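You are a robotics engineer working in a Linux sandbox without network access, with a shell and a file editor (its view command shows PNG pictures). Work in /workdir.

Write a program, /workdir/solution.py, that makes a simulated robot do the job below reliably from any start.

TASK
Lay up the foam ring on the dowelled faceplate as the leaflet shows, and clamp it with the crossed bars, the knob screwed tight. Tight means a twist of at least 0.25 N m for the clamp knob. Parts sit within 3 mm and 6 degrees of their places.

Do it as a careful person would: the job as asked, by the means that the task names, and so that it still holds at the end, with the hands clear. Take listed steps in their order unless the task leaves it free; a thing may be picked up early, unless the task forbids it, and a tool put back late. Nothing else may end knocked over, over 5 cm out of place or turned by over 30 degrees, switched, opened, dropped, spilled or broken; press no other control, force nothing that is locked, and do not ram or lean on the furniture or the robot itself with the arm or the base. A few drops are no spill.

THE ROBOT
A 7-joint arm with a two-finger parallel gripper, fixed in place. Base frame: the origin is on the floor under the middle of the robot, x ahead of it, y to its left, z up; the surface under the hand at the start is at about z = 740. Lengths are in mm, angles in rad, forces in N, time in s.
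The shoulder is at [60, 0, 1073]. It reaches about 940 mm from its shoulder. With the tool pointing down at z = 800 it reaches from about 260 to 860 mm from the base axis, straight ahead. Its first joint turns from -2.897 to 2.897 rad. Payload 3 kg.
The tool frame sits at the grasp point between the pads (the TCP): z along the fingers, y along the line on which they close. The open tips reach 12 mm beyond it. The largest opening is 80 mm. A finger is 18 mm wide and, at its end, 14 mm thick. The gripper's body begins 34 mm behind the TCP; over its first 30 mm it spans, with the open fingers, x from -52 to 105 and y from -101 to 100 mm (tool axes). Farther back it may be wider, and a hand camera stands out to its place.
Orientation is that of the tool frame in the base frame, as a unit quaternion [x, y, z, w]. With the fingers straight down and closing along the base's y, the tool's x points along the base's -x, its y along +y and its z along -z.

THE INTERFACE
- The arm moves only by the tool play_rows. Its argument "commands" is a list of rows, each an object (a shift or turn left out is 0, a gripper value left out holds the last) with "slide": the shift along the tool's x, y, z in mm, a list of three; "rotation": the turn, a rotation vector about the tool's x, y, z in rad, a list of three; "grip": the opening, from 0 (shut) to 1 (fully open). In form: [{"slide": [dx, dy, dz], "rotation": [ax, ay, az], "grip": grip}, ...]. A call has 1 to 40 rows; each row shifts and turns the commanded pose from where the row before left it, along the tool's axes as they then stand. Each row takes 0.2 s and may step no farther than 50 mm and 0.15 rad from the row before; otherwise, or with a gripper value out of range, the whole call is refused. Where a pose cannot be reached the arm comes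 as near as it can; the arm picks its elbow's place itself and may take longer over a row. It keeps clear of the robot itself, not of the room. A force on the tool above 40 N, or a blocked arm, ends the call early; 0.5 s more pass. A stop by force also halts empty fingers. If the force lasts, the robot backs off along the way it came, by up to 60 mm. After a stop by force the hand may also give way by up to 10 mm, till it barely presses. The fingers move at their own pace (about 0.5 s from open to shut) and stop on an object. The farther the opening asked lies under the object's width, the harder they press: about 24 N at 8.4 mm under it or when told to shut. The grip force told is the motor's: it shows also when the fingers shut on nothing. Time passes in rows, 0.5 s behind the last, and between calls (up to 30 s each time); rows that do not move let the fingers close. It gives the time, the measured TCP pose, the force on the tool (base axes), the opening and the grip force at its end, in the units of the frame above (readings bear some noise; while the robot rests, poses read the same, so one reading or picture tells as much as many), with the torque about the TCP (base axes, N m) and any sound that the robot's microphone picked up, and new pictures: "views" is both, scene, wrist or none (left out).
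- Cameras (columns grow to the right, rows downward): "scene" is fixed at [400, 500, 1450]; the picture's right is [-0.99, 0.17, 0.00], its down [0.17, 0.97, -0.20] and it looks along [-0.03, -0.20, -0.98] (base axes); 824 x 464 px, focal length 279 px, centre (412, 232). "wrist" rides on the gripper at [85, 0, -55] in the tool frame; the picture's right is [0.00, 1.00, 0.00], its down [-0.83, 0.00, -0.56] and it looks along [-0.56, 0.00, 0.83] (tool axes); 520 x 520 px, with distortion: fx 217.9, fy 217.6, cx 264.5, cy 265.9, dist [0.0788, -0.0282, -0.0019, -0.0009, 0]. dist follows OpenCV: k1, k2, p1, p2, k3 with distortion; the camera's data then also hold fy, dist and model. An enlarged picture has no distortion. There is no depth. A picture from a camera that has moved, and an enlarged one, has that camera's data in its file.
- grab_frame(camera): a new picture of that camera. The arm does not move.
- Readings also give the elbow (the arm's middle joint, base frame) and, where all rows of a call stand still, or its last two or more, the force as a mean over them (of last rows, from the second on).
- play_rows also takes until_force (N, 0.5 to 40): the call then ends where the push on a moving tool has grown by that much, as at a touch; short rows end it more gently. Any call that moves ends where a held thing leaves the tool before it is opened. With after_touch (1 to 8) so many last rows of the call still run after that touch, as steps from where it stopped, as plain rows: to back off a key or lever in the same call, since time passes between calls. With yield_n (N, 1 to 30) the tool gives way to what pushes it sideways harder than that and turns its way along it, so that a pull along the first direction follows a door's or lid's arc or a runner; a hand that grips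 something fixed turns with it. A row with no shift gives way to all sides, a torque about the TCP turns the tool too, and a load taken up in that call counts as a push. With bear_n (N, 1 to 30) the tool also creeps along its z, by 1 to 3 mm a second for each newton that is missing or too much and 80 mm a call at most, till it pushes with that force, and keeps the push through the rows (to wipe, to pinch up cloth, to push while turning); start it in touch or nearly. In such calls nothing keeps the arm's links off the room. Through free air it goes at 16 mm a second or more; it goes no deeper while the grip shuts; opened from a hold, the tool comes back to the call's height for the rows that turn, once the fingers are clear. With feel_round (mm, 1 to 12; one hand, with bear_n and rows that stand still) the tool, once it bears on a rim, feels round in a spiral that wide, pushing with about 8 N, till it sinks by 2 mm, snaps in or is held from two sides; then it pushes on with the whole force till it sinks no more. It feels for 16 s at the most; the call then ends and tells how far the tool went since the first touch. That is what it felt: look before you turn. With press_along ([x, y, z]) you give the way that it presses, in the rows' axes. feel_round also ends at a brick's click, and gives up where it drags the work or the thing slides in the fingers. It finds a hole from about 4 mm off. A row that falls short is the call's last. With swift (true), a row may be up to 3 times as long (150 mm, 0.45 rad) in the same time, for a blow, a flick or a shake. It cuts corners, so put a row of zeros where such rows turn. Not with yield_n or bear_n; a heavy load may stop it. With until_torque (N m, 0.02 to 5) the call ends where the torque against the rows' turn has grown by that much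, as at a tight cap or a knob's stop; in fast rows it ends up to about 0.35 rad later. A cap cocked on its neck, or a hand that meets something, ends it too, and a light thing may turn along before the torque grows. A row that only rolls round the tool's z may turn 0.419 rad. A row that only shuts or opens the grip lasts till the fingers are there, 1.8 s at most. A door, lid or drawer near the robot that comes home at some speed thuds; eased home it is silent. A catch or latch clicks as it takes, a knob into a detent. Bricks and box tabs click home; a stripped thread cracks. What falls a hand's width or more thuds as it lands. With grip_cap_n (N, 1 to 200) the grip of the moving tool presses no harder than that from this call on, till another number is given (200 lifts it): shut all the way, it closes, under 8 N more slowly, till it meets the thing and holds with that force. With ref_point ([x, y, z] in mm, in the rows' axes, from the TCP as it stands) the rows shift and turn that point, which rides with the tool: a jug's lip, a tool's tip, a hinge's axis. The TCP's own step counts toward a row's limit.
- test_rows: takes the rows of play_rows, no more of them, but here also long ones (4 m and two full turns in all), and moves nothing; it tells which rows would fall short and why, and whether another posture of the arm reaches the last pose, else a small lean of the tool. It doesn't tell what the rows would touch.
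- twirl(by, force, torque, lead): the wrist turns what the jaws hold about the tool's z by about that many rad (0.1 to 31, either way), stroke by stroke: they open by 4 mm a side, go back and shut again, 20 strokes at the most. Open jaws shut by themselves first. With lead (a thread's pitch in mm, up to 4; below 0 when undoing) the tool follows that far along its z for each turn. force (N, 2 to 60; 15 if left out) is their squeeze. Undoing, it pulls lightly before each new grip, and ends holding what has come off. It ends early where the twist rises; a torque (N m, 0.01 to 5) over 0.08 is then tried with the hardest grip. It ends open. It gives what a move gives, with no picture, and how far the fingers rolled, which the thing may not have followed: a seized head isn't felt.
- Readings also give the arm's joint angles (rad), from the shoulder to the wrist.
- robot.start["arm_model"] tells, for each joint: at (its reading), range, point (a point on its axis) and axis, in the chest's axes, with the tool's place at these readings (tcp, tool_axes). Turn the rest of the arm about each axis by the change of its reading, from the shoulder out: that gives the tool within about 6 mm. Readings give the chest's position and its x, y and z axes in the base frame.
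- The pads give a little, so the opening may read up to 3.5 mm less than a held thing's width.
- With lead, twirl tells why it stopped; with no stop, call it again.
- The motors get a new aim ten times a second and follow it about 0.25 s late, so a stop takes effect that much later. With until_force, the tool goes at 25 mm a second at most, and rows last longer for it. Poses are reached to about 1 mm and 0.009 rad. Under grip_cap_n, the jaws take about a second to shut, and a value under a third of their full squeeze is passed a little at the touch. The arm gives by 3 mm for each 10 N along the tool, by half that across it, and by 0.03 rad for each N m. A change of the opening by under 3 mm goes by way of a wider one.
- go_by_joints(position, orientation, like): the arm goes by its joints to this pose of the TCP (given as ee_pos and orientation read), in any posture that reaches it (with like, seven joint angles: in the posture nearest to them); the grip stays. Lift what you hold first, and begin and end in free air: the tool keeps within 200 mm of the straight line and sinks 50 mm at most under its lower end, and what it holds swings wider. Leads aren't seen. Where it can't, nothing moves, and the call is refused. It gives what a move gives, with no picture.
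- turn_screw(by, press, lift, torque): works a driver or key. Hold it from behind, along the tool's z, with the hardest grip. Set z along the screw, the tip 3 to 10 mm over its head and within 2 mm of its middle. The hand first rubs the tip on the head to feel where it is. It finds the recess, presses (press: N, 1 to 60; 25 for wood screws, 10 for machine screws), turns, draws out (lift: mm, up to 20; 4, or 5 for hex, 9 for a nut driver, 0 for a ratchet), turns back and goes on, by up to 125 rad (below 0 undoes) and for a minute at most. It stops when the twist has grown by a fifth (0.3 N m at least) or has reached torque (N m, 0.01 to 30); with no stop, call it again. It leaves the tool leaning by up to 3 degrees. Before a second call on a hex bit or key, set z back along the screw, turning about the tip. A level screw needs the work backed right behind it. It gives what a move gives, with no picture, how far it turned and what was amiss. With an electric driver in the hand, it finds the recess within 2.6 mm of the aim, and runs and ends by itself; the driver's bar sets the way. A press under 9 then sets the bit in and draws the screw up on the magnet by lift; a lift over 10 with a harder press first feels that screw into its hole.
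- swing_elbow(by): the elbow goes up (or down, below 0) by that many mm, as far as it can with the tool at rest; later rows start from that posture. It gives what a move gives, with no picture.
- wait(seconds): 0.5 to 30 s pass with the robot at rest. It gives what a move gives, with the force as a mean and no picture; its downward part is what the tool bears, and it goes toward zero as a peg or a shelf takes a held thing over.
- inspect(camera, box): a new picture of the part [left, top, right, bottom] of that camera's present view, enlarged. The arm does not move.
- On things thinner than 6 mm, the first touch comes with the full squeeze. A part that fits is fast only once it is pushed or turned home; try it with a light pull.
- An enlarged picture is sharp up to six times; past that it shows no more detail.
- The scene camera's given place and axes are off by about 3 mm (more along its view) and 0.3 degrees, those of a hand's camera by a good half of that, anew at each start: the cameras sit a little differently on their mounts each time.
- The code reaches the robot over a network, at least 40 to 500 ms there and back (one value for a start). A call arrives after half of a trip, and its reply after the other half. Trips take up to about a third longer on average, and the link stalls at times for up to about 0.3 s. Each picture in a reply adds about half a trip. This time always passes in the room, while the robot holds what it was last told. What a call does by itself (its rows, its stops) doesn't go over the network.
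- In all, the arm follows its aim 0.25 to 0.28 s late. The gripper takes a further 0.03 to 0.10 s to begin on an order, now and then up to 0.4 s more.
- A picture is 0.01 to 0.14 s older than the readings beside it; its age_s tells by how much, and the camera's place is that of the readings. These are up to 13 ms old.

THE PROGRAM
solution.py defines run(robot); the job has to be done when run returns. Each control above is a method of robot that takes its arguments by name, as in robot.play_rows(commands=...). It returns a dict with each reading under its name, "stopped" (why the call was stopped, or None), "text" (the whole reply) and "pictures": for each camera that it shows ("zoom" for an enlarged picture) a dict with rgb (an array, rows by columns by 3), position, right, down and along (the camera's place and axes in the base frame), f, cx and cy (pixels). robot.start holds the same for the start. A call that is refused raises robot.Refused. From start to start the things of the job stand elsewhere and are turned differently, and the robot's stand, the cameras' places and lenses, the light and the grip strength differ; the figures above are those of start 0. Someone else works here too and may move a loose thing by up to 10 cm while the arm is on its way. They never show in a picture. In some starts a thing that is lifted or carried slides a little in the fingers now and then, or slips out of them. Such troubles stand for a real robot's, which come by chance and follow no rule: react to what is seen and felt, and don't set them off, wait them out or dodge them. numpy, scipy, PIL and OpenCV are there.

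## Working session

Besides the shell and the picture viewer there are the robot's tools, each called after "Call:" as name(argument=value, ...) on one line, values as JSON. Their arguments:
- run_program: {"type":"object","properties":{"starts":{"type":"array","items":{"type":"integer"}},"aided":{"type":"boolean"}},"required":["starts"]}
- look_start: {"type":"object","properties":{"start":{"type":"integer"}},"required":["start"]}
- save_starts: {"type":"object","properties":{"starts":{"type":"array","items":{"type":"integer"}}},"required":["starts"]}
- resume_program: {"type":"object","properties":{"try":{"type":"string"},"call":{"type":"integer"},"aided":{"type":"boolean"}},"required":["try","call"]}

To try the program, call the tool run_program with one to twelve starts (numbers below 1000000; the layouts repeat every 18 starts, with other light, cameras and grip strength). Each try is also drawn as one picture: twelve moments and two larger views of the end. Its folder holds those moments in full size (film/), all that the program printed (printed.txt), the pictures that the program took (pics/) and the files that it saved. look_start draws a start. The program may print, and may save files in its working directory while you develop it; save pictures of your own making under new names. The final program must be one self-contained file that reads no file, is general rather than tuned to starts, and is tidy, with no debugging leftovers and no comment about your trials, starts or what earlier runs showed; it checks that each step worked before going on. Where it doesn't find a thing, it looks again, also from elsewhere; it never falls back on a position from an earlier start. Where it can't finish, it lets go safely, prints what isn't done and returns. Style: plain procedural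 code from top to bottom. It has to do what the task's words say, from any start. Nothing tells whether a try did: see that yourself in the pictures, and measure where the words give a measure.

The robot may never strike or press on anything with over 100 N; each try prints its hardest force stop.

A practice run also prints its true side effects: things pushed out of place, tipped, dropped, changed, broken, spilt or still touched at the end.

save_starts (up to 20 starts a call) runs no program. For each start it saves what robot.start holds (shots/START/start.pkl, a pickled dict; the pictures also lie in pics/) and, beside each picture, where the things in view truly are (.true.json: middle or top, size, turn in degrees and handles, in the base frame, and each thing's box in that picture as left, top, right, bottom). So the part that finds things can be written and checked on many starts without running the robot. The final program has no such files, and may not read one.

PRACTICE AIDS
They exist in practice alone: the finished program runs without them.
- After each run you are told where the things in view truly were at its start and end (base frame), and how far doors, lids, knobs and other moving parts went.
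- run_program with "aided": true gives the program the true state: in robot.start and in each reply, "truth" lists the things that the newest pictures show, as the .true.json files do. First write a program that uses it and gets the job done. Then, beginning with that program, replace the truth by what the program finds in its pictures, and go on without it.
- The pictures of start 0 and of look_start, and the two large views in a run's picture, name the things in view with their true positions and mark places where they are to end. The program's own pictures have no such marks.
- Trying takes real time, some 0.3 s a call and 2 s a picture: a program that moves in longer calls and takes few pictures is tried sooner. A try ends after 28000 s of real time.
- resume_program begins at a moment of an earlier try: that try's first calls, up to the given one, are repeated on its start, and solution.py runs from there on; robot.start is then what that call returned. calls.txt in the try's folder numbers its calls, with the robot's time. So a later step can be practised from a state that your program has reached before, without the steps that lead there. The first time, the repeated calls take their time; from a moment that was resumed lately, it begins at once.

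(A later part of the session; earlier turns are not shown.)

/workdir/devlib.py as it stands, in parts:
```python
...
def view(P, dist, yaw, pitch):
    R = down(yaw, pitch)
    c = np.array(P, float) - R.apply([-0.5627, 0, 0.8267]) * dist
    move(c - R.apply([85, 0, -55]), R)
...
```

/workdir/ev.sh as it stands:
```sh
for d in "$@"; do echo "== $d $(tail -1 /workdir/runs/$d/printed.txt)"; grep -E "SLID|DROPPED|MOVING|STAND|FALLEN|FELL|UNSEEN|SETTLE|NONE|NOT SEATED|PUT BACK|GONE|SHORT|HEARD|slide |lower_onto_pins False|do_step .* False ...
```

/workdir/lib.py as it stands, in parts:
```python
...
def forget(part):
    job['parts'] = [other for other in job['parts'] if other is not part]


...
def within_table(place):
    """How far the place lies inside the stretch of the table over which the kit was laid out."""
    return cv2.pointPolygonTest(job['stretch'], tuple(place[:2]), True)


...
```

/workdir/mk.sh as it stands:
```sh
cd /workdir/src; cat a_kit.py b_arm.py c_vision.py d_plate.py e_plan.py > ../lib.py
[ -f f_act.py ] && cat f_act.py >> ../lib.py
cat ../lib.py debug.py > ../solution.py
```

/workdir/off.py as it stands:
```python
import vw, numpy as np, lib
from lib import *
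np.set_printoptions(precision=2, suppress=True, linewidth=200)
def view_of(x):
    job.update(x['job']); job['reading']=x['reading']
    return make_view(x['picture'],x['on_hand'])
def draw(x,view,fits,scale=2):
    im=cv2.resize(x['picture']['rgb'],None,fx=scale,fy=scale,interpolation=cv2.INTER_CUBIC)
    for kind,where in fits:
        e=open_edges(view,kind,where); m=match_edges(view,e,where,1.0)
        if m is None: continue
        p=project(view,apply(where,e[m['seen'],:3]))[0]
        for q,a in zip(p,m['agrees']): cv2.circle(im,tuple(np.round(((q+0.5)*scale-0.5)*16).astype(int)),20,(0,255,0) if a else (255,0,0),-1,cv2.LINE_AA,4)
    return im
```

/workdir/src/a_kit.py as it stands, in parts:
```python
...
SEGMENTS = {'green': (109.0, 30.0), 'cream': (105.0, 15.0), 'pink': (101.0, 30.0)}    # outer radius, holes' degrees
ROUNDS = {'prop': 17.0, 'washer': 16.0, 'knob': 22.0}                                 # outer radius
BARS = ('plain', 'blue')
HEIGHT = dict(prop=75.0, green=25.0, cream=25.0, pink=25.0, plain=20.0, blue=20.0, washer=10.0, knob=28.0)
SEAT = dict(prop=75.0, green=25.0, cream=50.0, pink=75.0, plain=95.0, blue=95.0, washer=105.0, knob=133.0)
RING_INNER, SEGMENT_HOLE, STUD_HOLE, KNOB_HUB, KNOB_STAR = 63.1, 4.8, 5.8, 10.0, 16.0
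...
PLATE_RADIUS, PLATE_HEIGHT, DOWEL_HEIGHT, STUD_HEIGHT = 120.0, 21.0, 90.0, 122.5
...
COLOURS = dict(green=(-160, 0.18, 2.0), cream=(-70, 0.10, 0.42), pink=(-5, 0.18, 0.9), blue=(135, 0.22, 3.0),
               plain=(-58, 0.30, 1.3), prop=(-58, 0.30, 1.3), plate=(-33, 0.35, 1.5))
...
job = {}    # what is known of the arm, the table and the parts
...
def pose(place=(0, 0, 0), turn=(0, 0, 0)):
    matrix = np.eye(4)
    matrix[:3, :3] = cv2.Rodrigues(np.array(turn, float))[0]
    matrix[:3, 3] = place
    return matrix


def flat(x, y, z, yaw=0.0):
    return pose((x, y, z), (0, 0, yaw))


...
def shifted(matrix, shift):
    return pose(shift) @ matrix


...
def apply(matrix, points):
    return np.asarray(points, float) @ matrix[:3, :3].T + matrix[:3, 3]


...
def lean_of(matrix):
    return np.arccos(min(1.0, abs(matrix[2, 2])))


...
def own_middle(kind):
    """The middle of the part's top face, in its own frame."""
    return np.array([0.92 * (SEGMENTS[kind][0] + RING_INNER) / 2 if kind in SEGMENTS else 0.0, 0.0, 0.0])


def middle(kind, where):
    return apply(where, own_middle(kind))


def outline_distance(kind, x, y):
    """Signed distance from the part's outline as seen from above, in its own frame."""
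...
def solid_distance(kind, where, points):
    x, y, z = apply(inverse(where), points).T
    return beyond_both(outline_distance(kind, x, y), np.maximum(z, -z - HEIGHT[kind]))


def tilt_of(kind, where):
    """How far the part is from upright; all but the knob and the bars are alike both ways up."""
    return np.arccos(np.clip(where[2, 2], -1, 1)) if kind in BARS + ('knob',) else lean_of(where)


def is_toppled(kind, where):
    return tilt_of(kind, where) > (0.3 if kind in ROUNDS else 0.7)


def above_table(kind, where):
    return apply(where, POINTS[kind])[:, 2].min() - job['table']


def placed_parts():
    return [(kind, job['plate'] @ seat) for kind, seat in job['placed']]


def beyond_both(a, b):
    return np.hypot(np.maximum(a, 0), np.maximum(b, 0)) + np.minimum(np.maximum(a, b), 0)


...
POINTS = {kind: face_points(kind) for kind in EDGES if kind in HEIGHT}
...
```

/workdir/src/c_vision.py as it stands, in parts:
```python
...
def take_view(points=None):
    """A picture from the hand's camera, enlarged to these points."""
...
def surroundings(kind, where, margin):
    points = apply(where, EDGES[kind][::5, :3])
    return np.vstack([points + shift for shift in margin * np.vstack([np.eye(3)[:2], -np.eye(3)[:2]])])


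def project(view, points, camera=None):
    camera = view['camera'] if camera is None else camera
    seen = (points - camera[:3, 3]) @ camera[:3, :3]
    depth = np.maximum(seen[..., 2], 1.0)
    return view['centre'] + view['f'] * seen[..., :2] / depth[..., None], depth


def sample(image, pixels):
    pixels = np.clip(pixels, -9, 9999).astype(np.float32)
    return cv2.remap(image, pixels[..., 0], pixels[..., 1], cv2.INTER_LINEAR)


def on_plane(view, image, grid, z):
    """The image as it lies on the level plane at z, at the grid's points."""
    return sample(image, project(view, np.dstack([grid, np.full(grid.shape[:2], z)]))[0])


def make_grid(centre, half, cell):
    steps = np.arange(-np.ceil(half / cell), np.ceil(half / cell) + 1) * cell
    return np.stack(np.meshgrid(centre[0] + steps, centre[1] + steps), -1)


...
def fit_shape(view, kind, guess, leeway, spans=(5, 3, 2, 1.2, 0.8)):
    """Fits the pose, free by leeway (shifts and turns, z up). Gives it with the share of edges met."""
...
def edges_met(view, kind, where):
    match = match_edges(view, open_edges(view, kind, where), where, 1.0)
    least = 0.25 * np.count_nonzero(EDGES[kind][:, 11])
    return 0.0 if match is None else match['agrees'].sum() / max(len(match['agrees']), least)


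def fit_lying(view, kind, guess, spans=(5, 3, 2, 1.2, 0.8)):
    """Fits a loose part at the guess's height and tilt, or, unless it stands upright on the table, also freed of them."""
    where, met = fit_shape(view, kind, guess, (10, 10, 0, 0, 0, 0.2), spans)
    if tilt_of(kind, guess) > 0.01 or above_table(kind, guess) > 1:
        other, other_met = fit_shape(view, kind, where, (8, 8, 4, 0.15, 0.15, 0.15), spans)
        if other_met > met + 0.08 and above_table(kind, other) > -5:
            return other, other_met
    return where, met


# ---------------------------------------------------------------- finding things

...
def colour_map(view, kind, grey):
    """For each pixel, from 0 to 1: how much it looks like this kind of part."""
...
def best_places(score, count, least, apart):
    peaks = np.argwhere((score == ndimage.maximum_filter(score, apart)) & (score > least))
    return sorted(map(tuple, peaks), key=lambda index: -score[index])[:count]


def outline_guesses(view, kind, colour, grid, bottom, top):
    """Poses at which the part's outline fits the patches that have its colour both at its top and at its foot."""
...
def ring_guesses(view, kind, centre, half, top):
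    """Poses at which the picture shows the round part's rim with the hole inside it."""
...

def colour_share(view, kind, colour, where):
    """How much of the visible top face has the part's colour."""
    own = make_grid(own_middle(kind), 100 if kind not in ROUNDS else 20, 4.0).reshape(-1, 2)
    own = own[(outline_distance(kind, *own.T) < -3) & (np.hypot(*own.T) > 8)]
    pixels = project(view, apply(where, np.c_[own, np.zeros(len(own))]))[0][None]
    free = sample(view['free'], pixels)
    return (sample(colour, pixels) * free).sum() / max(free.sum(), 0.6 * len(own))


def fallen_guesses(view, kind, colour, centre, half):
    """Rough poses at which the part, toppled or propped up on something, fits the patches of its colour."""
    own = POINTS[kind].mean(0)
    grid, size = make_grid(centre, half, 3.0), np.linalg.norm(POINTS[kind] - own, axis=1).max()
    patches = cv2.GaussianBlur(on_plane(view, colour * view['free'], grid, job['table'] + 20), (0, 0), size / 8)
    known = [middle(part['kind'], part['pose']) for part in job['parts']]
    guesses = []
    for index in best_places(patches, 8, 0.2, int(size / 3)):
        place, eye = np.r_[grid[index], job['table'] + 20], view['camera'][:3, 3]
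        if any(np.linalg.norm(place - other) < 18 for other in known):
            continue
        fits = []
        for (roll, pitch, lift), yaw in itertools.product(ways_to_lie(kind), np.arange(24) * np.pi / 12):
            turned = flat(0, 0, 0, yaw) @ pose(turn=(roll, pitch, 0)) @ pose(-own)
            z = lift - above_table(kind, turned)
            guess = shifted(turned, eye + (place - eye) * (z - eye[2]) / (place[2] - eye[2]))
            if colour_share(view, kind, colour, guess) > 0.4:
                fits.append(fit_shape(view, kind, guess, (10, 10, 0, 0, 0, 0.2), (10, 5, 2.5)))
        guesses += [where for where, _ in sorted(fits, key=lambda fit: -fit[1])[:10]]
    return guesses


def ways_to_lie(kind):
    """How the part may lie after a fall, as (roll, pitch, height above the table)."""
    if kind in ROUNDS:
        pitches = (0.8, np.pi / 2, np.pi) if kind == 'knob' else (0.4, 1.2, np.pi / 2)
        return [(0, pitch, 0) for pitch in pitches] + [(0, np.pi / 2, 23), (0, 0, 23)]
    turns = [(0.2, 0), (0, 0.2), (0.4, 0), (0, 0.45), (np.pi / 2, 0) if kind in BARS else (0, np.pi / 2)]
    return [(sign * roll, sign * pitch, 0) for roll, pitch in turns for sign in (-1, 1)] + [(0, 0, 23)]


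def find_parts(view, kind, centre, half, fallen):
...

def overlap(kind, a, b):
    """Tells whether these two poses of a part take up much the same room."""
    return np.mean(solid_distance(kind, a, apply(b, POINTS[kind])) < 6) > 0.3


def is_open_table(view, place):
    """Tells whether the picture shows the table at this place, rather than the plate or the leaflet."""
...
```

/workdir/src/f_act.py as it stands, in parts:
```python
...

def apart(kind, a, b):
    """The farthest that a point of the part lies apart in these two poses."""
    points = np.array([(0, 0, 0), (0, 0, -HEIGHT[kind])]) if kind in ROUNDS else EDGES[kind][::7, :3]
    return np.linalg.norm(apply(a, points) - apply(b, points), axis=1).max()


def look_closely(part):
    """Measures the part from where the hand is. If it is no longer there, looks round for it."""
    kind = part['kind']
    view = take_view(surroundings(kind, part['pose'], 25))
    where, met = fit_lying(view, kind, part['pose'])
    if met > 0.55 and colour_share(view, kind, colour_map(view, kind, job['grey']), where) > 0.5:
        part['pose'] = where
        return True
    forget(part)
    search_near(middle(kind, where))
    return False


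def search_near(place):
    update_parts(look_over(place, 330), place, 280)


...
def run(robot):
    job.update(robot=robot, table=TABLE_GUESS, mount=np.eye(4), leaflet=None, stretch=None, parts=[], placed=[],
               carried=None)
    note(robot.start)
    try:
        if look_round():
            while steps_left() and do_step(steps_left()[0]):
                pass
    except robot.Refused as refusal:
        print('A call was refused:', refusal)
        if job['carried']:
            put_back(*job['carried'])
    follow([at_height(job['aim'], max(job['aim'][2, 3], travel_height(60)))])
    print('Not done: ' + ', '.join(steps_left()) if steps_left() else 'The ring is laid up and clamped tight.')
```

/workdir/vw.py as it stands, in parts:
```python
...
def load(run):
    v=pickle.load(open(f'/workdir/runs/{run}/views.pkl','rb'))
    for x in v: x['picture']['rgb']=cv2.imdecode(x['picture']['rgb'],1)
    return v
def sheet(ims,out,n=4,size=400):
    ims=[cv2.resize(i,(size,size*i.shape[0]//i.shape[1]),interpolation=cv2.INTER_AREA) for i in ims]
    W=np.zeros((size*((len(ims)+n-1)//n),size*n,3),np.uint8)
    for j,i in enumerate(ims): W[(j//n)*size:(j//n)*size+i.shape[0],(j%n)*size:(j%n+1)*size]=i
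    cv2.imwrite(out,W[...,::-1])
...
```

```bash
cd /workdir; N=40 W=200 bash ev.sh 025_start9 025_start10 025_start11 025_start12
```

```text
== 025_start9 cpu 94 views 44 placed 0
  31   80.4 HEARD thud
  32   81.7 DROPPED at [639.6 470.9 981.7]
  37   90.9 fell_on_pins FELL False
  41   98.1 find_parts FALLEN prop [(array([636.09, 486.02, 755.39]), np.float64(1.53), np.float64(0.76))]
  60  149.0 find_parts FALLEN prop [(array([173.41, 515.32, 814.92]), np.float64(0.0), np.float64(0.93)), (array([201.48, 617.16, 762.2 ]), np.float64(1.51), np.float64(0.69))]
  60  149.0 stand_up STAND UP tilt 1.57 True
  70  174.8 HEARD thud
  71  176.0 DROPPED at [321.6 418.9 983.8]
  76  185.4 fell_on_pins FELL False
  82  199.1 find_parts FALLEN prop [(array([147.57, 555.02, 781.27]), np.float64(1.48), np.float64(0.68))]
  87  216.9 find_parts FALLEN prop [(array([146.93, 569.9 , 752.22]), np.float64(1.42), np.float64(0.89)), (array([230.15, 641.84, 757.36]), np.float64(1.51), np.float64(0.69))]
  87  216.9 look_closely GONE prop
  87  216.9 stand_up STAND UP tilt 1.48 True
  89  229.0 stand_up STAND UP tilt 1.52 True
  98  248.7 follow SHORT z 910.5 err [ 2.9   3.12 66.88] rot [ 14.38 -15.67  -5.65] F [-0.1, -1.0, 3.0] | stopped in row 30: the force on the tool passed it
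 108  272.5 stand_up STAND UP tilt 1.52 True
 110  279.7 stand_up STAND UP tilt 1.56 True
 118  293.1 follow SHORT z 958.9 err [  0.26   3.09 -24.52] rot [ 1.72 -5.74  3.5 ] F [-0.2, 1.1, 3.5] | stopped in row 6: the held thing left the tool; th
 123  300.5 find_parts FALLEN prop [(array([229.68, 642.24, 754.35]), np.float64(1.42), np.float64(0.95))]
 123  300.5 stand_up STAND UP tilt 1.56 True
 128  318.1 find_parts FALLEN prop [(array([229.69, 642.22, 752.79]), np.float64(1.43), np.float64(0.92))]
 128  318.1 look_closely GONE prop
 128  318.1 stand_up STAND UP tilt 1.42 True
 130  329.7 stand_up STAND UP tilt 1.56 True
 146  365.9 find_parts FALLEN prop []
 146  365.9 stand_up STAND UP tilt 1.56 True
 148  376.8 find_parts FALLEN prop []
 150  387.9 find_parts FALLEN prop [(array([181.33, 518.69, 814.92]), np.float64(0.0), np.float64(0.67))]
 151  397.9 follow SHORT z 951.4 err [ 16.87  17.91 101.48] rot [-29.34  13.73 226.56] F [-0.1, 0.0, -0.1] | stopped in row 11: the force on the tool passed it
 152  399.2 follow SHORT z 953.0 err [ 17.57  20.01 103.08] rot [-38.35   3.19 -33.22] F [-0.3, 0.6, 0.4] | stopped in row 2: the force on the tool passed its
 153  400.6 follow SHORT z 952.3 err [  8.07  11.31 102.38] rot [ -3.4   -8.27 -13.26] F [-0.8, 1.0, 0.8] | stopped in row 3: the force on the tool passed its
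 154  401.9 follow SHORT z 952.7 err [  9.37  13.91 102.78] rot [  11.45   -5.82 -234.87] F [-0.5, 0.1, 1.6] | stopped in row 2: the force on the tool passed its
 155  403.1 follow SHORT z 952.4 err [  9.57  15.31 102.48] rot [  10.7   -12.11 -198.63] F [0.3, 0.3, 1.1] | stopped in row 2: the force on the tool passed its
 156  404.9 follow SHORT z 950.6 err [  5.17   8.91 100.68] rot [  -3.52  -20.31 -119.82] F [0.1, 0.7, -0.5] | stopped in row 5: the force on the tool passed its
 156  404.9 do_step prop False ==========
== 025_start10 cpu 152 views 55 placed 0
  30   66.0 HEARD thud
  31   66.9 DROPPED at [410.8 722.9 985.1]
  35   73.4 follow SHORT z 1038.3 err [ -1.04  -0.64 -10.96] rot [ 4.9  -3.45 -9.91] F [0.5, 1.2, 0.8] | None
  37   77.1 fell_on_pins FELL False
  41   83.2 find_parts FALLEN prop [(array([461.4 , 800.76, 757.68]), np.float64(1.57), np.float64(0.94))]
  60  128.6 find_parts FALLEN prop [(array([430.44, 187.72, 815.68]), np.float64(0.0), np.float64(0.92))]
  60  128.6 stand_up STAND UP tilt 1.57 True
  70  146.1 HEARD thud
  71  147.1 DROPPED at [431.3 274.7 983.9]
  76  154.3 fell_on_pins FELL False
  80  159.6 find_parts FALLEN prop []
  82  167.0 find_parts FALLEN prop []
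  84  175.6 find_parts FALLEN prop []
  86  186.2 find_parts FALLEN prop [(array([ 95.71, 714.25, 771.25]), np.float64(1.43), np.float64(0.94)), (array([ 88.87, 822.69, 783.7 ]), np.float64(1.2), np.float64(0.76))]
  88  202.8 follow SHORT z 952.8 err [ 15.73   0.33 148.18] rot [-189.58  353.14 -421.4 ] F [-0.2, -1.1, 0.0] | None
  88  202.8 stand_up STAND UP tilt 1.43 True
  88  202.8 plan_moving MOVING True
  90  211.4 stand_up STAND UP tilt 1.29 True
  96  220.2 look_closely GONE prop
  96  220.2 stand_up STAND UP tilt 1.29 True
  98  227.4 find_parts FALLEN prop []
 100  238.1 find_parts FALLEN prop [(array([ 97.72, 713.87, 779.72]), np.float64(1.29), np.float64(0.94)), (array([ 88.59, 822.36, 783.7 ]), np.float64(1.2), np.float64(0.71))]
 105  262.0 look_closely GONE prop
 105  262.0 stand_up STAND UP tilt 1.29 True
 107  269.1 find_parts FALLEN prop []
 109  278.9 find_parts FALLEN prop [(array([ 97.64, 714.24, 779.78]), np.float64(1.27), np.float64(0.94)), (array([ 88.78, 822.73, 783.7 ]), np.float64(1.2), np.float64(0.78))]
 114  301.7 look_closely GONE prop
 114  301.7 stand_up STAND UP tilt 1.27 True
 116  308.7 find_parts FALLEN prop []
 118  318.2 find_parts FALLEN prop [(array([100.25, 639.85, 761.8 ]), np.float64(1.41), np.float64(0.92)), (array([ 88.69, 822.64, 783.7 ]), np.float64(1.2), np.float64(0.76))]
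 120  333.8 follow SHORT z 950.9 err [ 16.26  -0.95 144.83] rot [-188.83  366.96 -435.28] F [-0.4, -0.7, 0.5] | None
 120  333.8 stand_up STAND UP tilt 1.41 True
 125  346.0 look_closely GONE prop
 125  346.0 stand_up STAND UP tilt 1.41 True
 130  358.1 find_parts FALLEN prop [(array([ 99.95, 641.49, 755.51]), np.float64(1.37), np.float64(0.99)), (array([ 83.97, 815.27, 783.7 ]), np.float64(1.2), np.float64(0.68))]
 130  358.1 look_closely GONE prop
 135  382.3 look_closely GONE prop
 135  382.3 stand_up STAND UP tilt 1.37 True
 135  382.3 plan_moving MOVING True
 140  395.5 find_parts FALLEN prop [(array([ 89.23, 739.04, 780.11]), np.float64(1.54), np.float64(0.66))]
== 025_start11 cpu 94 views 50 placed 0
  29   69.8 follow SHORT z 983.9 err [ 1.04 -0.12 -0.19] rot [ 3.7   2.51 -0.01] F [0.2, -0.1, -0.5] | stopped in row 4: the held thing left the tool; th
  31   71.1 DROPPED at [ 628.7 -197.   983.9]
  36   78.8 fell_on_pins FELL False
  40   85.1 find_parts FALLEN prop [(array([ 653.17, -275.2 ,  757.59]), np.float64(1.57), np.float64(0.75)), (array([867.78, 108.81, 777.87]), np.float64(1.51), np.float64(0.71))]
  59  131.7 stand_up STAND UP tilt 1.57 True
  69  150.1 HEARD thud
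  70  151.2 DROPPED at [ 363.1 -381.3  983.4]
  75  159.9 fell_on_pins FELL False
  81  173.0 plan_moving MOVING False
  81  173.0 stand_up STAND UP tilt 1.51 False
  91  203.4 find_parts FALLEN prop [(array([863.8 , 163.28, 780.59]), np.float64(1.57), np.float64(0.88)), (array([861.94, 242.98, 757.59]), np.float64(1.57), np.float64(0.76)), (array([873.11, 133.75
  91  203.4 look_closely GONE prop
  91  203.4 slide prop [-5.74 13.86  0.  ] lean 0.20
  96  219.6 look_closely GONE prop
  96  219.6 stand_up STAND UP tilt 1.57 True
  96  219.6 plan_moving MOVING False
  96  219.6 stand_up STAND UP tilt 1.57 False
 104  246.0 slide prop [-24.75  24.75   0.  ] lean 0.40
 104  246.0 plan_moving MOVING False
 104  246.0 stand_up STAND UP tilt 1.57 False
 112  274.7 slide prop [-24.75  24.75   0.  ] lean 0.40
 112  274.7 plan_moving MOVING False
 112  274.7 stand_up STAND UP tilt 1.57 False
 114  288.2 slide prop [-32.34  13.39   0.  ] lean 0.40
 114  288.2 plan_moving MOVING False
 114  288.2 stand_up STAND UP tilt 1.45 False
 123  309.5 slide prop [-24.75  24.75   0.  ] lean 0.40
 123  309.5 plan_moving MOVING False
 123  309.5 stand_up STAND UP tilt 1.45 False
 125  320.7 slide prop [-24.75  24.75   0.  ] lean 0.40
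 125  320.7 plan_moving MOVING False
 125  320.7 stand_up STAND UP tilt 1.56 False
 128  328.4 slide prop [-32.34  13.39   0.  ] lean 0.40
 128  328.4 plan_moving MOVING False
 128  328.4 stand_up STAND UP tilt 1.46 False
 137  348.4 slide prop [-19.8  19.8   0. ] lean 0.40
 137  348.4 plan_moving MOVING False
 137  348.4 stand_up STAND UP tilt 1.46 False
 139  358.6 slide prop [-13.86   5.74   0.  ] lean 0.40
 139  358.6 plan_moving MOVING False
== 025_start12 cpu 135 views 59 placed 0
  30   70.8 HEARD thud
  31   71.9 DROPPED at [ 413.9 -648.6  986.4]
  36   80.8 fell_on_pins FELL False
  40   87.3 find_parts FALLEN prop [(array([ 328.44, -595.71,  757.68]), np.float64(1.57), np.float64(0.75))]
  59  135.5 find_parts FALLEN prop [(array([-259.11, -543.09,  815.68]), np.float64(0.0), np.float64(0.89))]
  59  135.5 stand_up STAND UP tilt 1.57 True
  69  156.5 HEARD thud
  70  157.7 DROPPED at [  25.5 -479.6  984.1]
  75  166.9 fell_on_pins FELL False
  79  174.0 find_parts FALLEN prop [(array([ -28.64, -430.83,  782.05]), np.float64(1.49), np.float64(0.74))]
  83  189.7 find_parts FALLEN prop []
  85  201.5 find_parts FALLEN prop [(array([ 727.32, -446.1 ,  778.93]), np.float64(1.5), np.float64(0.93)), (array([ 727.99, -557.33,  783.49]), np.float64(1.18), np.float64(0.75))]
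  90  219.4 look_closely GONE prop
  90  219.4 stand_up STAND UP tilt 1.50 True
  92  226.1 find_parts FALLEN prop []
  94  237.5 find_parts FALLEN prop [(array([ 725.35, -444.52,  780.68]), np.float64(1.57), np.float64(0.92))]
  99  254.8 find_parts FALLEN prop [(array([ 716.26, -365.35,  789.97]), np.float64(1.51), np.float64(0.74)), (array([ 734.76, -368.92,  763.1 ]), np.float64(1.52), np.float64(0.72))]
  99  254.8 look_closely GONE prop
  99  254.8 stand_up STAND UP tilt 1.57 True
 104  269.5 look_closely GONE prop
 104  269.5 stand_up STAND UP tilt 1.51 True
 106  276.7 stand_up STAND UP tilt 1.48 True
 108  279.0 stand_up STAND UP tilt 1.51 True
 117  297.1 follow SHORT z 919.5 err [-2.38 -1.48 74.98] rot [10.64 -0.75 -9.34] F [0.7, 0.2, 2.9] | stopped in row 32: the force on the tool passed it
 127  319.3 find_parts FALLEN prop [(array([ 720.37, -426.42,  790.13]), np.float64(1.53), np.float64(0.69)), (array([ 724.8 , -457.28,  780.68]), np.float64(1.57), np.float64(0.67))]
 127  319.3 stand_up STAND UP tilt 1.51 True
 132  337.4 look_closely GONE prop
 132  337.4 stand_up STAND UP tilt 1.53 True
 137  349.4 find_parts FALLEN prop [(array([ 721.55, -432.82,  780.68]), np.float64(1.57), np.float64(0.72))]
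 137  349.4 look_closely GONE prop
 137  349.4 stand_up STAND UP tilt 1.57 True
 142  368.1 find_parts FALLEN prop [(array([ 717.46, -355.91,  788.47]), np.float64(1.53), np.float64(0.79)), (array([ 730.86, -359.83,  762.35]), np.float64(1.5), np.float64(0.67))]
 142  368.1 look_closely GONE prop
 142  368.1 stand_up STAND UP tilt 1.57 True
 147  382.6 look_closely GONE prop
 147  382.6 stand_up STAND UP tilt 1.53 True
 152  397.9 find_parts FALLEN prop [(array([ 724.04, -352.01,  781.16]), np.float64(1.48), np.float64(0.68))]
 152  397.9 look_closely GONE prop
 152  397.9 stand_up STAND UP tilt 1.50 True
 157  411.4 find_parts FALLEN prop [(array([ 723.7 , -352.01,  781.6 ]), np.float64(1.49), np.float64(0.69))]
```

View /workdir/runs/025_start9/film.png

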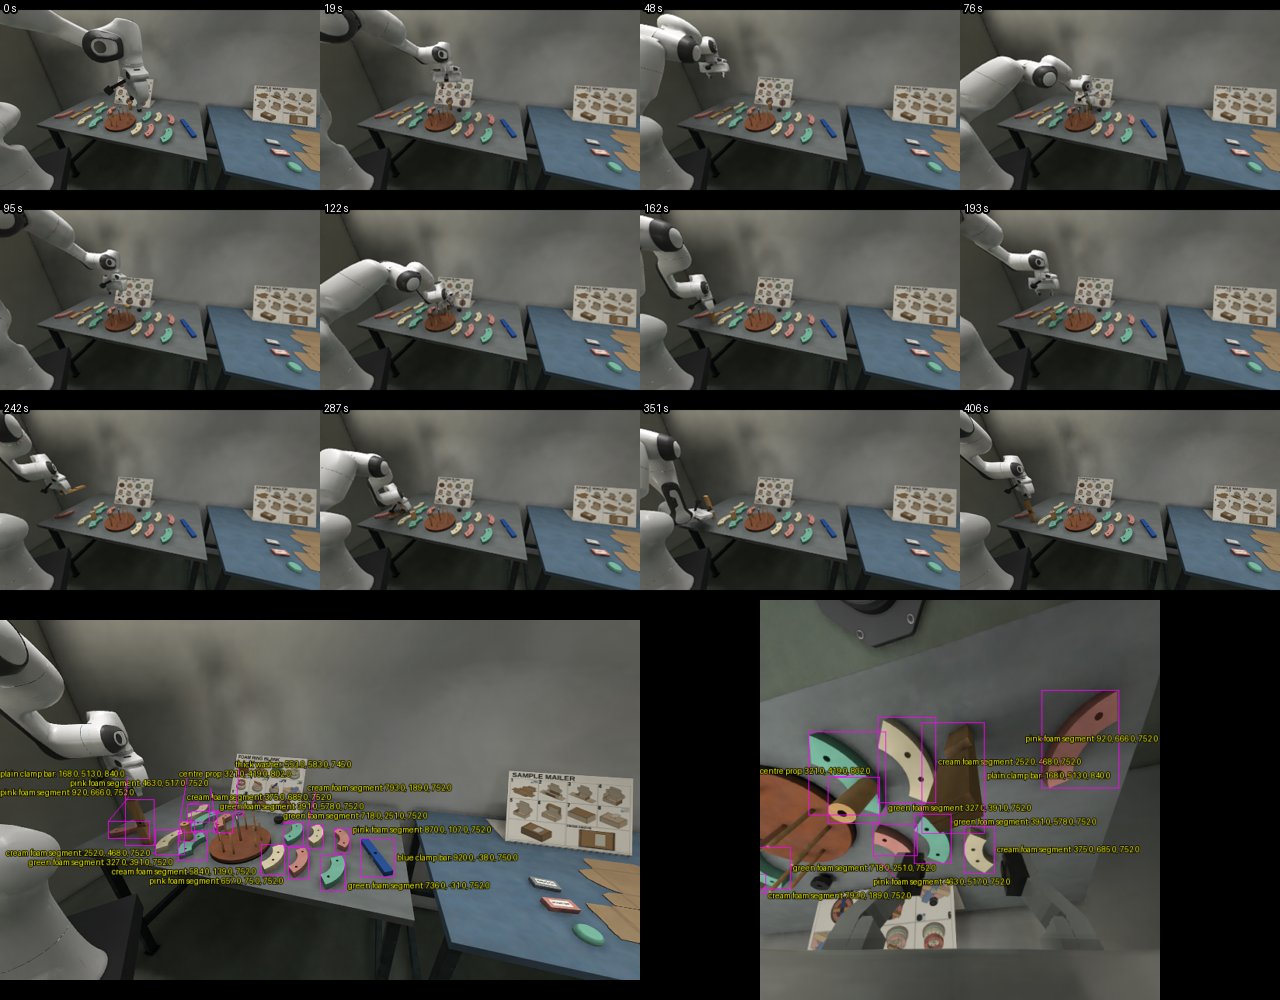

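```bash
cd /workdir && for r in 9 10 11 12; do grep -A14 "DROPPED" runs/025_start$r/log.txt | tail -15 | grep -E "VIEW|DROPPED|fit " | cut -c1-150; done; cat show.py vw.py
```

```text
  71  176.0 DROPPED at [321.6 418.9 983.8]
  76  185.4 VIEW 22 fell_on_pins
  78  189.3 VIEW 23 look_over
  80  193.0 VIEW 24 look_over
  82  199.1 VIEW 25 look_over
  84  211.3 VIEW 26 look_closely
  84  211.3   fit look_closely prop met 0.26 [ 0.39 -1.35 -3.15] [-2.34 -0.19 -0.21] at [149.09 558.12 781.27]
  84  211.3   fit look_closely prop met 0.42 [-7.27 -2.04  4.8 ] [ 2.06 -2.91  0.91] at [144.12 555.48 788.23]
  87  216.9 VIEW 27 look_over
  71  147.1 DROPPED at [431.3 274.7 983.9]
  76  154.3 VIEW 22 fell_on_pins
  78  157.3 VIEW 23 look_over
  80  159.6 VIEW 24 look_over
  82  167.0 VIEW 25 look_over
  84  175.6 VIEW 26 look_over
  86  186.2 VIEW 27 look_over
  70  151.2 DROPPED at [ 363.1 -381.3  983.4]
  75  159.9 VIEW 22 fell_on_pins
  77  163.2 VIEW 23 look_over
  79  166.8 VIEW 24 look_over
  81  173.0 VIEW 25 look_over
  86  191.0 VIEW 26 look_closely
  86  191.0   fit look_closely prop met 0.13 [ 0.43 -2.69  1.99] [ 0.61  0.07 -0.04] at [869.52 111.7  777.87]
  70  157.7 DROPPED at [  25.5 -479.6  984.1]
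  75  166.9 VIEW 22 fell_on_pins
  77  170.3 VIEW 23 look_over
  79  174.0 VIEW 24 look_over
  81  182.1 VIEW 25 look_over
  83  189.7 VIEW 26 look_over
  85  201.5 VIEW 27 look_over
import sys
from off import *
V=vw.load(sys.argv[1]); ims=[]
for i in map(int,sys.argv[4:]):
    x=V[i]; v=view_of(x); v['solids']=[]
    im=draw(x,v,[(f[0],f[2]) for f in x['fits'] if f[0]!='plate']); cv2.putText(im,str(i),(5,50),0,2,(255,0,0),3); ims.append(im)
vw.sheet(ims,'/workdir/pics/v.png',int(sys.argv[2]),int(sys.argv[3]))
import pickle,sys,cv2,numpy as np
def load(run):
    v=pickle.load(open(f'/workdir/runs/{run}/views.pkl','rb'))
    for x in v: x['picture']['rgb']=cv2.imdecode(x['picture']['rgb'],1)
    return v
def sheet(ims,out,n=4,size=400):
    ims=[cv2.resize(i,(size,size*i.shape[0]//i.shape[1]),interpolation=cv2.INTER_AREA) for i in ims]
    W=np.zeros((size*((len(ims)+n-1)//n),size*n,3),np.uint8)
    for j,i in enumerate(ims): W[(j//n)*size:(j//n)*size+i.shape[0],(j%n)*size:(j%n+1)*size]=i
    cv2.imwrite(out,W[...,::-1])
if __name__=='__main__':
    v=load(sys.argv[1]); idx=[int(a) for a in sys.argv[4:]] or range(len(v))
    ims=[]
    for i in idx:
        im=v[i]['picture']['rgb'].copy(); cv2.putText(im,str(i),(5,30),0,1,(255,0,0),2); ims.append(im)
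    sheet(ims,'/workdir/pics/v.png',int(sys.argv[2]),int(sys.argv[3]))
```

```bash
cd /workdir && python3 - <<'E'
import vw,cv2
ims=[]
for r in (9,10,11,12):
    V=vw.load(f'025_start{r}')
    for i in (22,24,25): ims.append(V[i]['picture']['rgb'])
vw.sheet(ims,'pics/v.png',3,430)
E
```

```text
(no output)
```

View /workdir/pics/v.png

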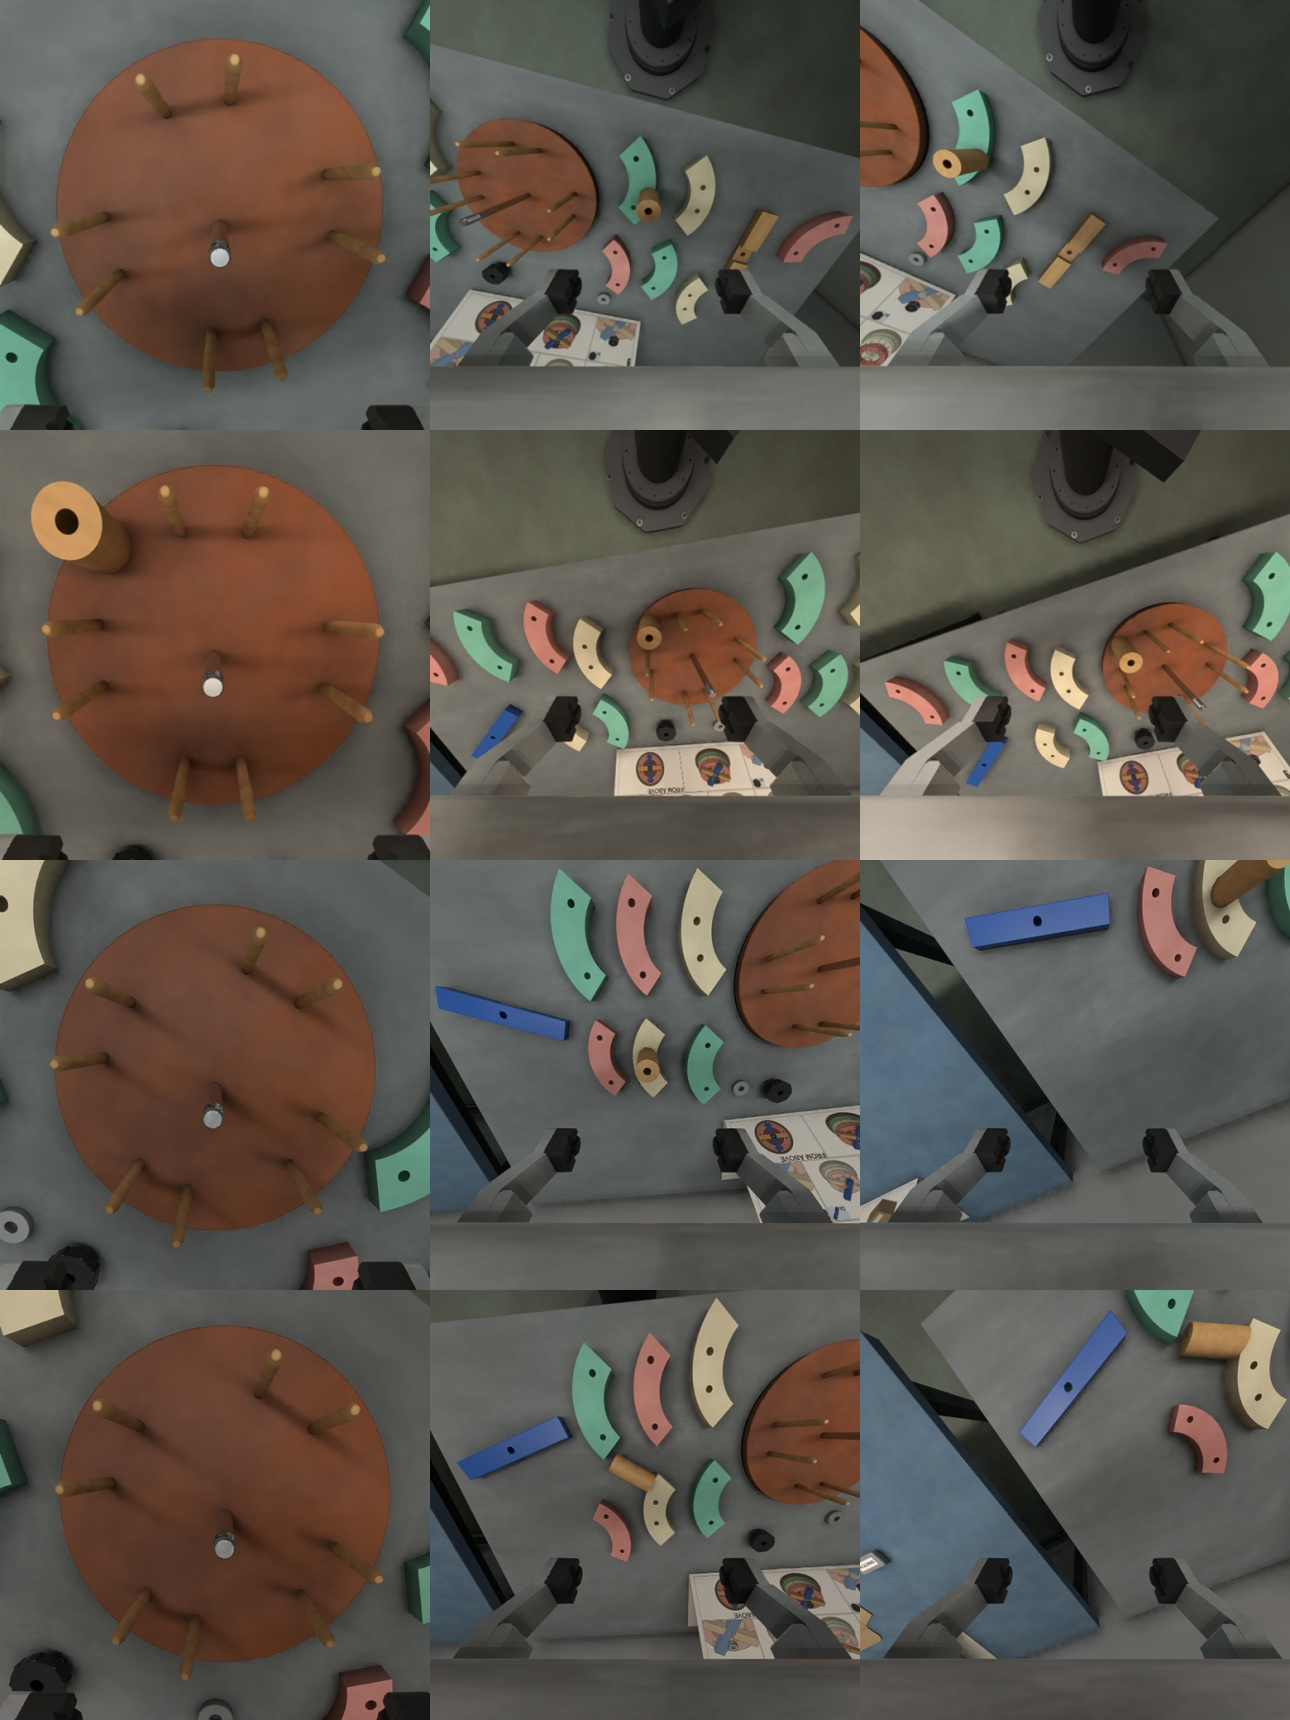

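```bash
cd /workdir && python3 - <<'E'
p='src/a_kit.py'; s=open(p).read()
s=s.replace("plain=20.0, blue=20.0, washer=10.0, knob=28.0)\nSEAT","plain=20.0, blue=20.0, washer=10.0, knob=28.0,\n              plate=21.0)\nSEAT")
s=s.replace('''def beyond_both(''','''def solids_near(place, but=None):
    """The plate, the parts on it and the loose parts round this place, as (kind, pose)."""
    solids = [(part['kind'], part['pose']) for part in job['parts'] if part is not but]
    solids += placed_parts() + [('plate', job['plate'])]
    return [(kind, where) for kind, where in solids if solid_distance(kind, where, [place])[0] < 130]


def beyond_both(''')
open(p,'w').write(s)

p='src/c_vision.py'; s=open(p).read()
a=s.index('def fit_lying'); b=s.index('# ---------------------------------------------------------------- finding things')
s=s[:a]+'''def fit_lying(view, kind, guess, spans=(5, 3, 2, 1.2, 0.8)):
    """Fits a loose part at the guess's height and tilt and, unless it is plainly upright on the table, also freed."""
    where, met = fit_shape(view, kind, guess, (10, 10, 0, 0, 0, 0.2), spans)
    if tilt_of(kind, guess) > 0.01 or above_table(kind, guess) > 1 or kind not in ROUNDS and 0.3 < met < 0.85:
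        other, other_met = fit_shape(view, kind, where, (8, 8, 4, 0.15, 0.15, 0.15), spans)
        if other_met > met + 0.08 and above_table(kind, other) > -5:
            return other, other_met
    return where, met


'''+s[b:]
a=s.index('def colour_share'); b=s.index('def overlap')
s=s[:a]+'''def colour_share(view, kind, colour, where):
    """How much of the visible top face, or of a toppled part's core, has the part's colour."""
    own = make_grid(own_middle(kind), 100 if kind not in ROUNDS else 20, 4.0).reshape(-1, 2)
    own = own[(outline_distance(kind, *own.T) < -3) & (np.hypot(*own.T) > 8)]
    depth = HEIGHT[kind] * np.resize((0.3, 0.5, 0.7), len(own)) * is_toppled(kind, where)
    pixels = project(view, apply(where, np.c_[own, -depth]))[0][None]
    free = sample(view['free'], pixels)
    return (sample(colour, pixels) * free).sum() / max(free.sum(), 0.6 * len(own))


def upright_guesses(view, kind, colour, centre, half, level):
    """Rough poses of parts of this kind that stand upright at that level."""
    if kind == 'washer':
        return ring_guesses(view, kind, centre, half, level + HEIGHT[kind])
    return outline_guesses(view, kind, colour, make_grid(centre, half, 3.0), level, level + HEIGHT[kind])


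def along_ray(view, points, z):
    """Where the lines of sight through these points meet the level plane at z."""
    eye = view['camera'][:3, 3]
    return eye + (points - eye) * (z - eye[2]) / (points[..., 2:] - eye[2])


def is_look_alike(view, kind, points):
    """Tells whether the picture shows a known loose part of this kind's colour at most of these points."""
    alike = [part for part in job['parts'] if COLOURS.get(part['kind'], part['kind']) == COLOURS.get(kind, kind)]
    return any(np.mean(solid_distance(part['kind'], part['pose'], along_ray(view, points, part['pose'][2, 3])) < 8) > 0.7
               for part in alike)


def ways_to_lie(kind):
    """How the part may lie after a fall, as (roll, pitch)."""
    if kind in ROUNDS:
        return [(0, pitch) for pitch in ((0.8, np.pi / 2, np.pi) if kind == 'knob' else (0.4, 0.8, 1.2, np.pi / 2))]
    turns = [(0.25, 0), (0, 0.25), (0.5, 0), (0, 0.5), (0.5, 0.5), (0.5, -0.5), (0, 1.0)]
    turns.append((np.pi / 2, 0) if kind in BARS else (0, np.pi / 2))
    return [(sign * roll, sign * pitch) for roll, pitch in turns for sign in (-1, 1)]


def tilted_guesses(view, kind, colour, centre, half):
    """Rough poses at which the part, toppled or leaning on something, fits the patches of its colour."""
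    own = POINTS[kind].mean(0)
    grid, size = make_grid(centre, half, 3.0), np.linalg.norm(POINTS[kind] - own, axis=1).max()
    patches = cv2.GaussianBlur(on_plane(view, colour * view['free'], grid, job['table'] + 20), (0, 0), size / 8)
    guesses = []
    for index in best_places(patches, 8, 0.2, int(size / 3)):
        place, fits = np.r_[grid[index], job['table'] + 20], []
        if is_look_alike(view, kind, place[None]):
            continue
        yaws = np.arange(24) * np.pi / 12
        for (roll, pitch), yaw, level in itertools.product(ways_to_lie(kind), yaws, levels_near(place)):
            turned = flat(0, 0, 0, yaw) @ pose(turn=(roll, pitch, 0)) @ pose(-own)
            guess = shifted(turned, along_ray(view, place, level - apply(turned, POINTS[kind])[:, 2].min()))
            if colour_share(view, kind, colour, guess) > 0.6:
                fits.append(fit_shape(dict(view, solids=[]), kind, guess, (10, 10, 0, 0, 0, 0.2), (10, 5, 2.5)))
        guesses += [where for where, _ in sorted(fits, key=lambda fit: -fit[1])[:15]]
    return guesses


def levels_near(place):
    """The heights at which a part may have come to rest round this place."""
    tops = {job['table'] + 23 * round((where[2, 3] - job['table']) / 23) for _, where in solids_near(place)}
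    return sorted(tops | {job['table']})


def could_rest(kind, where):
    """Tells whether the part so placed is neither sunk into another thing nor, beside the plate, in the air."""
    points, place = apply(where, POINTS[kind]), middle(kind, where)
    gaps = np.min([points[:, 2] - job['table']] + [solid_distance(*solid, points) for solid in solids_near(place)], axis=0)
    over_plate = np.linalg.norm(place[:2] - job['plate'][:2, 3]) < PLATE_RADIUS + 20
    return np.mean(gaps < -5) < 0.05 and (gaps.min() < 5 or over_plate) and within_table(place) > -150


def fallen_fits(view, kind, colour, centre, half):
    """Fits, as (pose, share of edges met), of a part that has fallen on its side, on another part or on the plate."""
    guesses = tilted_guesses(view, kind, colour, centre, half)
    for level in {job['table'] + 23, job['plate'][2, 3] + DOWEL_HEIGHT, *levels_near(job['plate'][:3, 3])}:
        guesses += upright_guesses(view, kind, colour, centre, half, level)
    fits = [fit_lying(dict(view, solids=solids_near(middle(kind, guess))), kind, guess) for guess in guesses]
    return [(where, met - 0.06) for where, met in fits
            if met > 0.66 and could_rest(kind, where) and not is_look_alike(view, kind, apply(where, POINTS[kind]))
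            and not any(apart(kind, where, mirage) < 6 for mirage in job['mirages'])]


def find_parts(view, kind, centre, half, fallen):
    """The poses of the loose parts of this kind within half of the centre, if asked also of a fallen one."""
    colour = colour_map(view, kind, job['grey'])
    fits = [fit_lying(view, kind, guess) for guess in upright_guesses(view, kind, colour, centre, half, job['table'])]
    fits = [(where, met) for where, met in fits if is_open_table(view, middle(kind, where))]
    if fallen:
        others = [fit for fit in fallen_fits(view, kind, colour, centre, half) if colour_share(view, kind, colour, fit[0]) > 0.6]
        fits += sorted(others, key=lambda fit: -fit[1])[:1]
    found = []
    for where, met in sorted(fits, key=lambda fit: -fit[1]):
        if (met > 0.6 and colour_share(view, kind, colour, where) > 0.6
                and not any(overlap(kind, where, other) for other in found)):
            found.append(where)
    return found


'''+s[b:]
open(p,'w').write(s)

p='src/f_act.py'; s=open(p).read()
a=s.index('def apart('); b=s.index('def look_closely')
ap=s[a:b]; s=s[:a]+s[b:]
s=s.replace('''    view = take_view(surroundings(kind, part['pose'], 25))
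    where, met = fit_lying(view, kind, part['pose'])
''','''    view = take_view(surroundings(kind, part['pose'], 25))
    where, met = fit_lying(dict(view, solids=solids_near(middle(kind, part['pose']), part)), kind, part['pose'])
''')
s=s.replace('''    forget(part)
    search_near(middle(kind, where))''','''    forget(part)
    job['mirages'].append(part['pose'])
    search_near(middle(kind, where))''')
s=s.replace("               carried=None)","               mirages=[], carried=None)")
open(p,'w').write(s)
p='src/a_kit.py'; s=open(p).read()
s=s.replace("def tilt_of(",ap+"def tilt_of(")
open(p,'w').write(s)
p='off.py'; s=open(p).read()
s=s.replace("    job.update(x['job']);","    job['mirages']=[]; job.update(x['job']);")
open(p,'w').write(s)
E
sh mk.sh; cat > t5.py <<'E'
from off import *
import time,sys
ims=[]
for a in sys.argv[1:]:
    run,kind,idx=a.split(':'); V=vw.load(run)
    for i in map(int,idx.split(',')):
        x=V[i]; v=view_of(x); t=time.time()
        job['parts']=[p for p in job['parts'] if p['kind']!=kind or (kind in SEGMENTS and lean_of(p['pose'])<0.01 and above_table(kind,p['pose'])<1)]
        job['mirages']=[]
        c=along_ray(v,apply(v['camera'],(0,-10,100)),760)
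        F=find_parts(v,kind,c,280,True)
        print(run,i,round(time.time()-t,1),[(apply(w,POINTS[kind].mean(0)),round(float(tilt_of(kind,w)),2),round(float(edges_met(dict(v,solids=solids_near(middle(kind,w))),kind,w)),2)) for w in F])
        ims.append(draw(x,v,[(kind,w) for w in F]))
vw.sheet(ims,'pics/v.png',3,520)
E
python3 t5.py 025_start9:prop:24,25,27 025_start10:prop:24,25,27 025_start11:prop:24,25 025_start12:prop:24,25,26,27
```

```text
025_start9 24 7.1 [(array([322.32, 418.72, 801.02]), 0.0, 0.94)]
025_start9 25 4.6 [(array([323.16, 417.94, 801.02]), 0.0, 0.97)]
025_start9 27 5.6 [(array([323.61, 417.5 , 801.02]), 0.0, 0.97)]
025_start10 24 4.9 [(array([430.3 , 273.86, 801.78]), 0.0, 0.87)]
025_start10 25 3.9 [(array([430.13, 273.85, 801.78]), 0.0, 0.94)]
025_start10 27 0.4 []
025_start11 24 5.7 [(array([ 362.97, -381.51,  801.68]), 0.0, 0.94)]
025_start11 25 4.9 []
025_start12 24 4.4 [(array([   1.54, -451.96,  779.01]), 1.5, 0.76)]
025_start12 25 4.3 []
025_start12 26 0.4 []
025_start12 27 0.1 []
```

```bash
cd /workdir && cat > t8.py <<'E'
from off import *
V=vw.load('025_start12'); ims=[]
for i in (24,25):
    x=V[i]; v=view_of(x); job['parts']=[p for p in job['parts'] if p['kind']!='prop']
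    col=colour_map(v,'prop',job['grey'])
    best=[]
    for yaw in np.arange(24)*np.pi/12:
        g=flat(-3,-458,757,yaw)@pose(turn=(0,np.pi/2,0))@pose((0,0,37.5))
        vv=dict(v,solids=solids_near(g[:3,3]))
        w,m=fit_lying(vv,'prop',g); best.append((m,yaw,w))
    m,yaw,w=max(best,key=lambda b:b[0]); print(i,m,yaw,apply(w,(0,0,-37.5)),could_rest('prop',w),colour_share(v,'prop',col,w),fit_shape(dict(v,solids=[]),'prop',w,(10,10,0,0,0,.2))[1])
    im=draw(x,vv,[('prop',w)],4); p=project(v,w[:3,3])[0]*4; p=np.clip(p,300,1750).astype(int); ims.append(im[p[1]-300:p[1]+300,p[0]-300:p[0]+300])
    ims.append(np.repeat((cv2.resize(col,None,fx=4,fy=4)*255).astype(np.uint8)[p[1]-300:p[1]+300,p[0]-300:p[0]+300,None],3,2))
vw.sheet(ims,'pics/v.png',2,520)
E
python3 t8.py
```

```text
24 0.7246376811594203 2.356194490192345 [  -2.84 -457.42  757.  ] True 1.0 0.6944444444444444
25 0.832 5.759586531581287 [  -3.12 -458.08  757.  ] True 1.0 0.808
```

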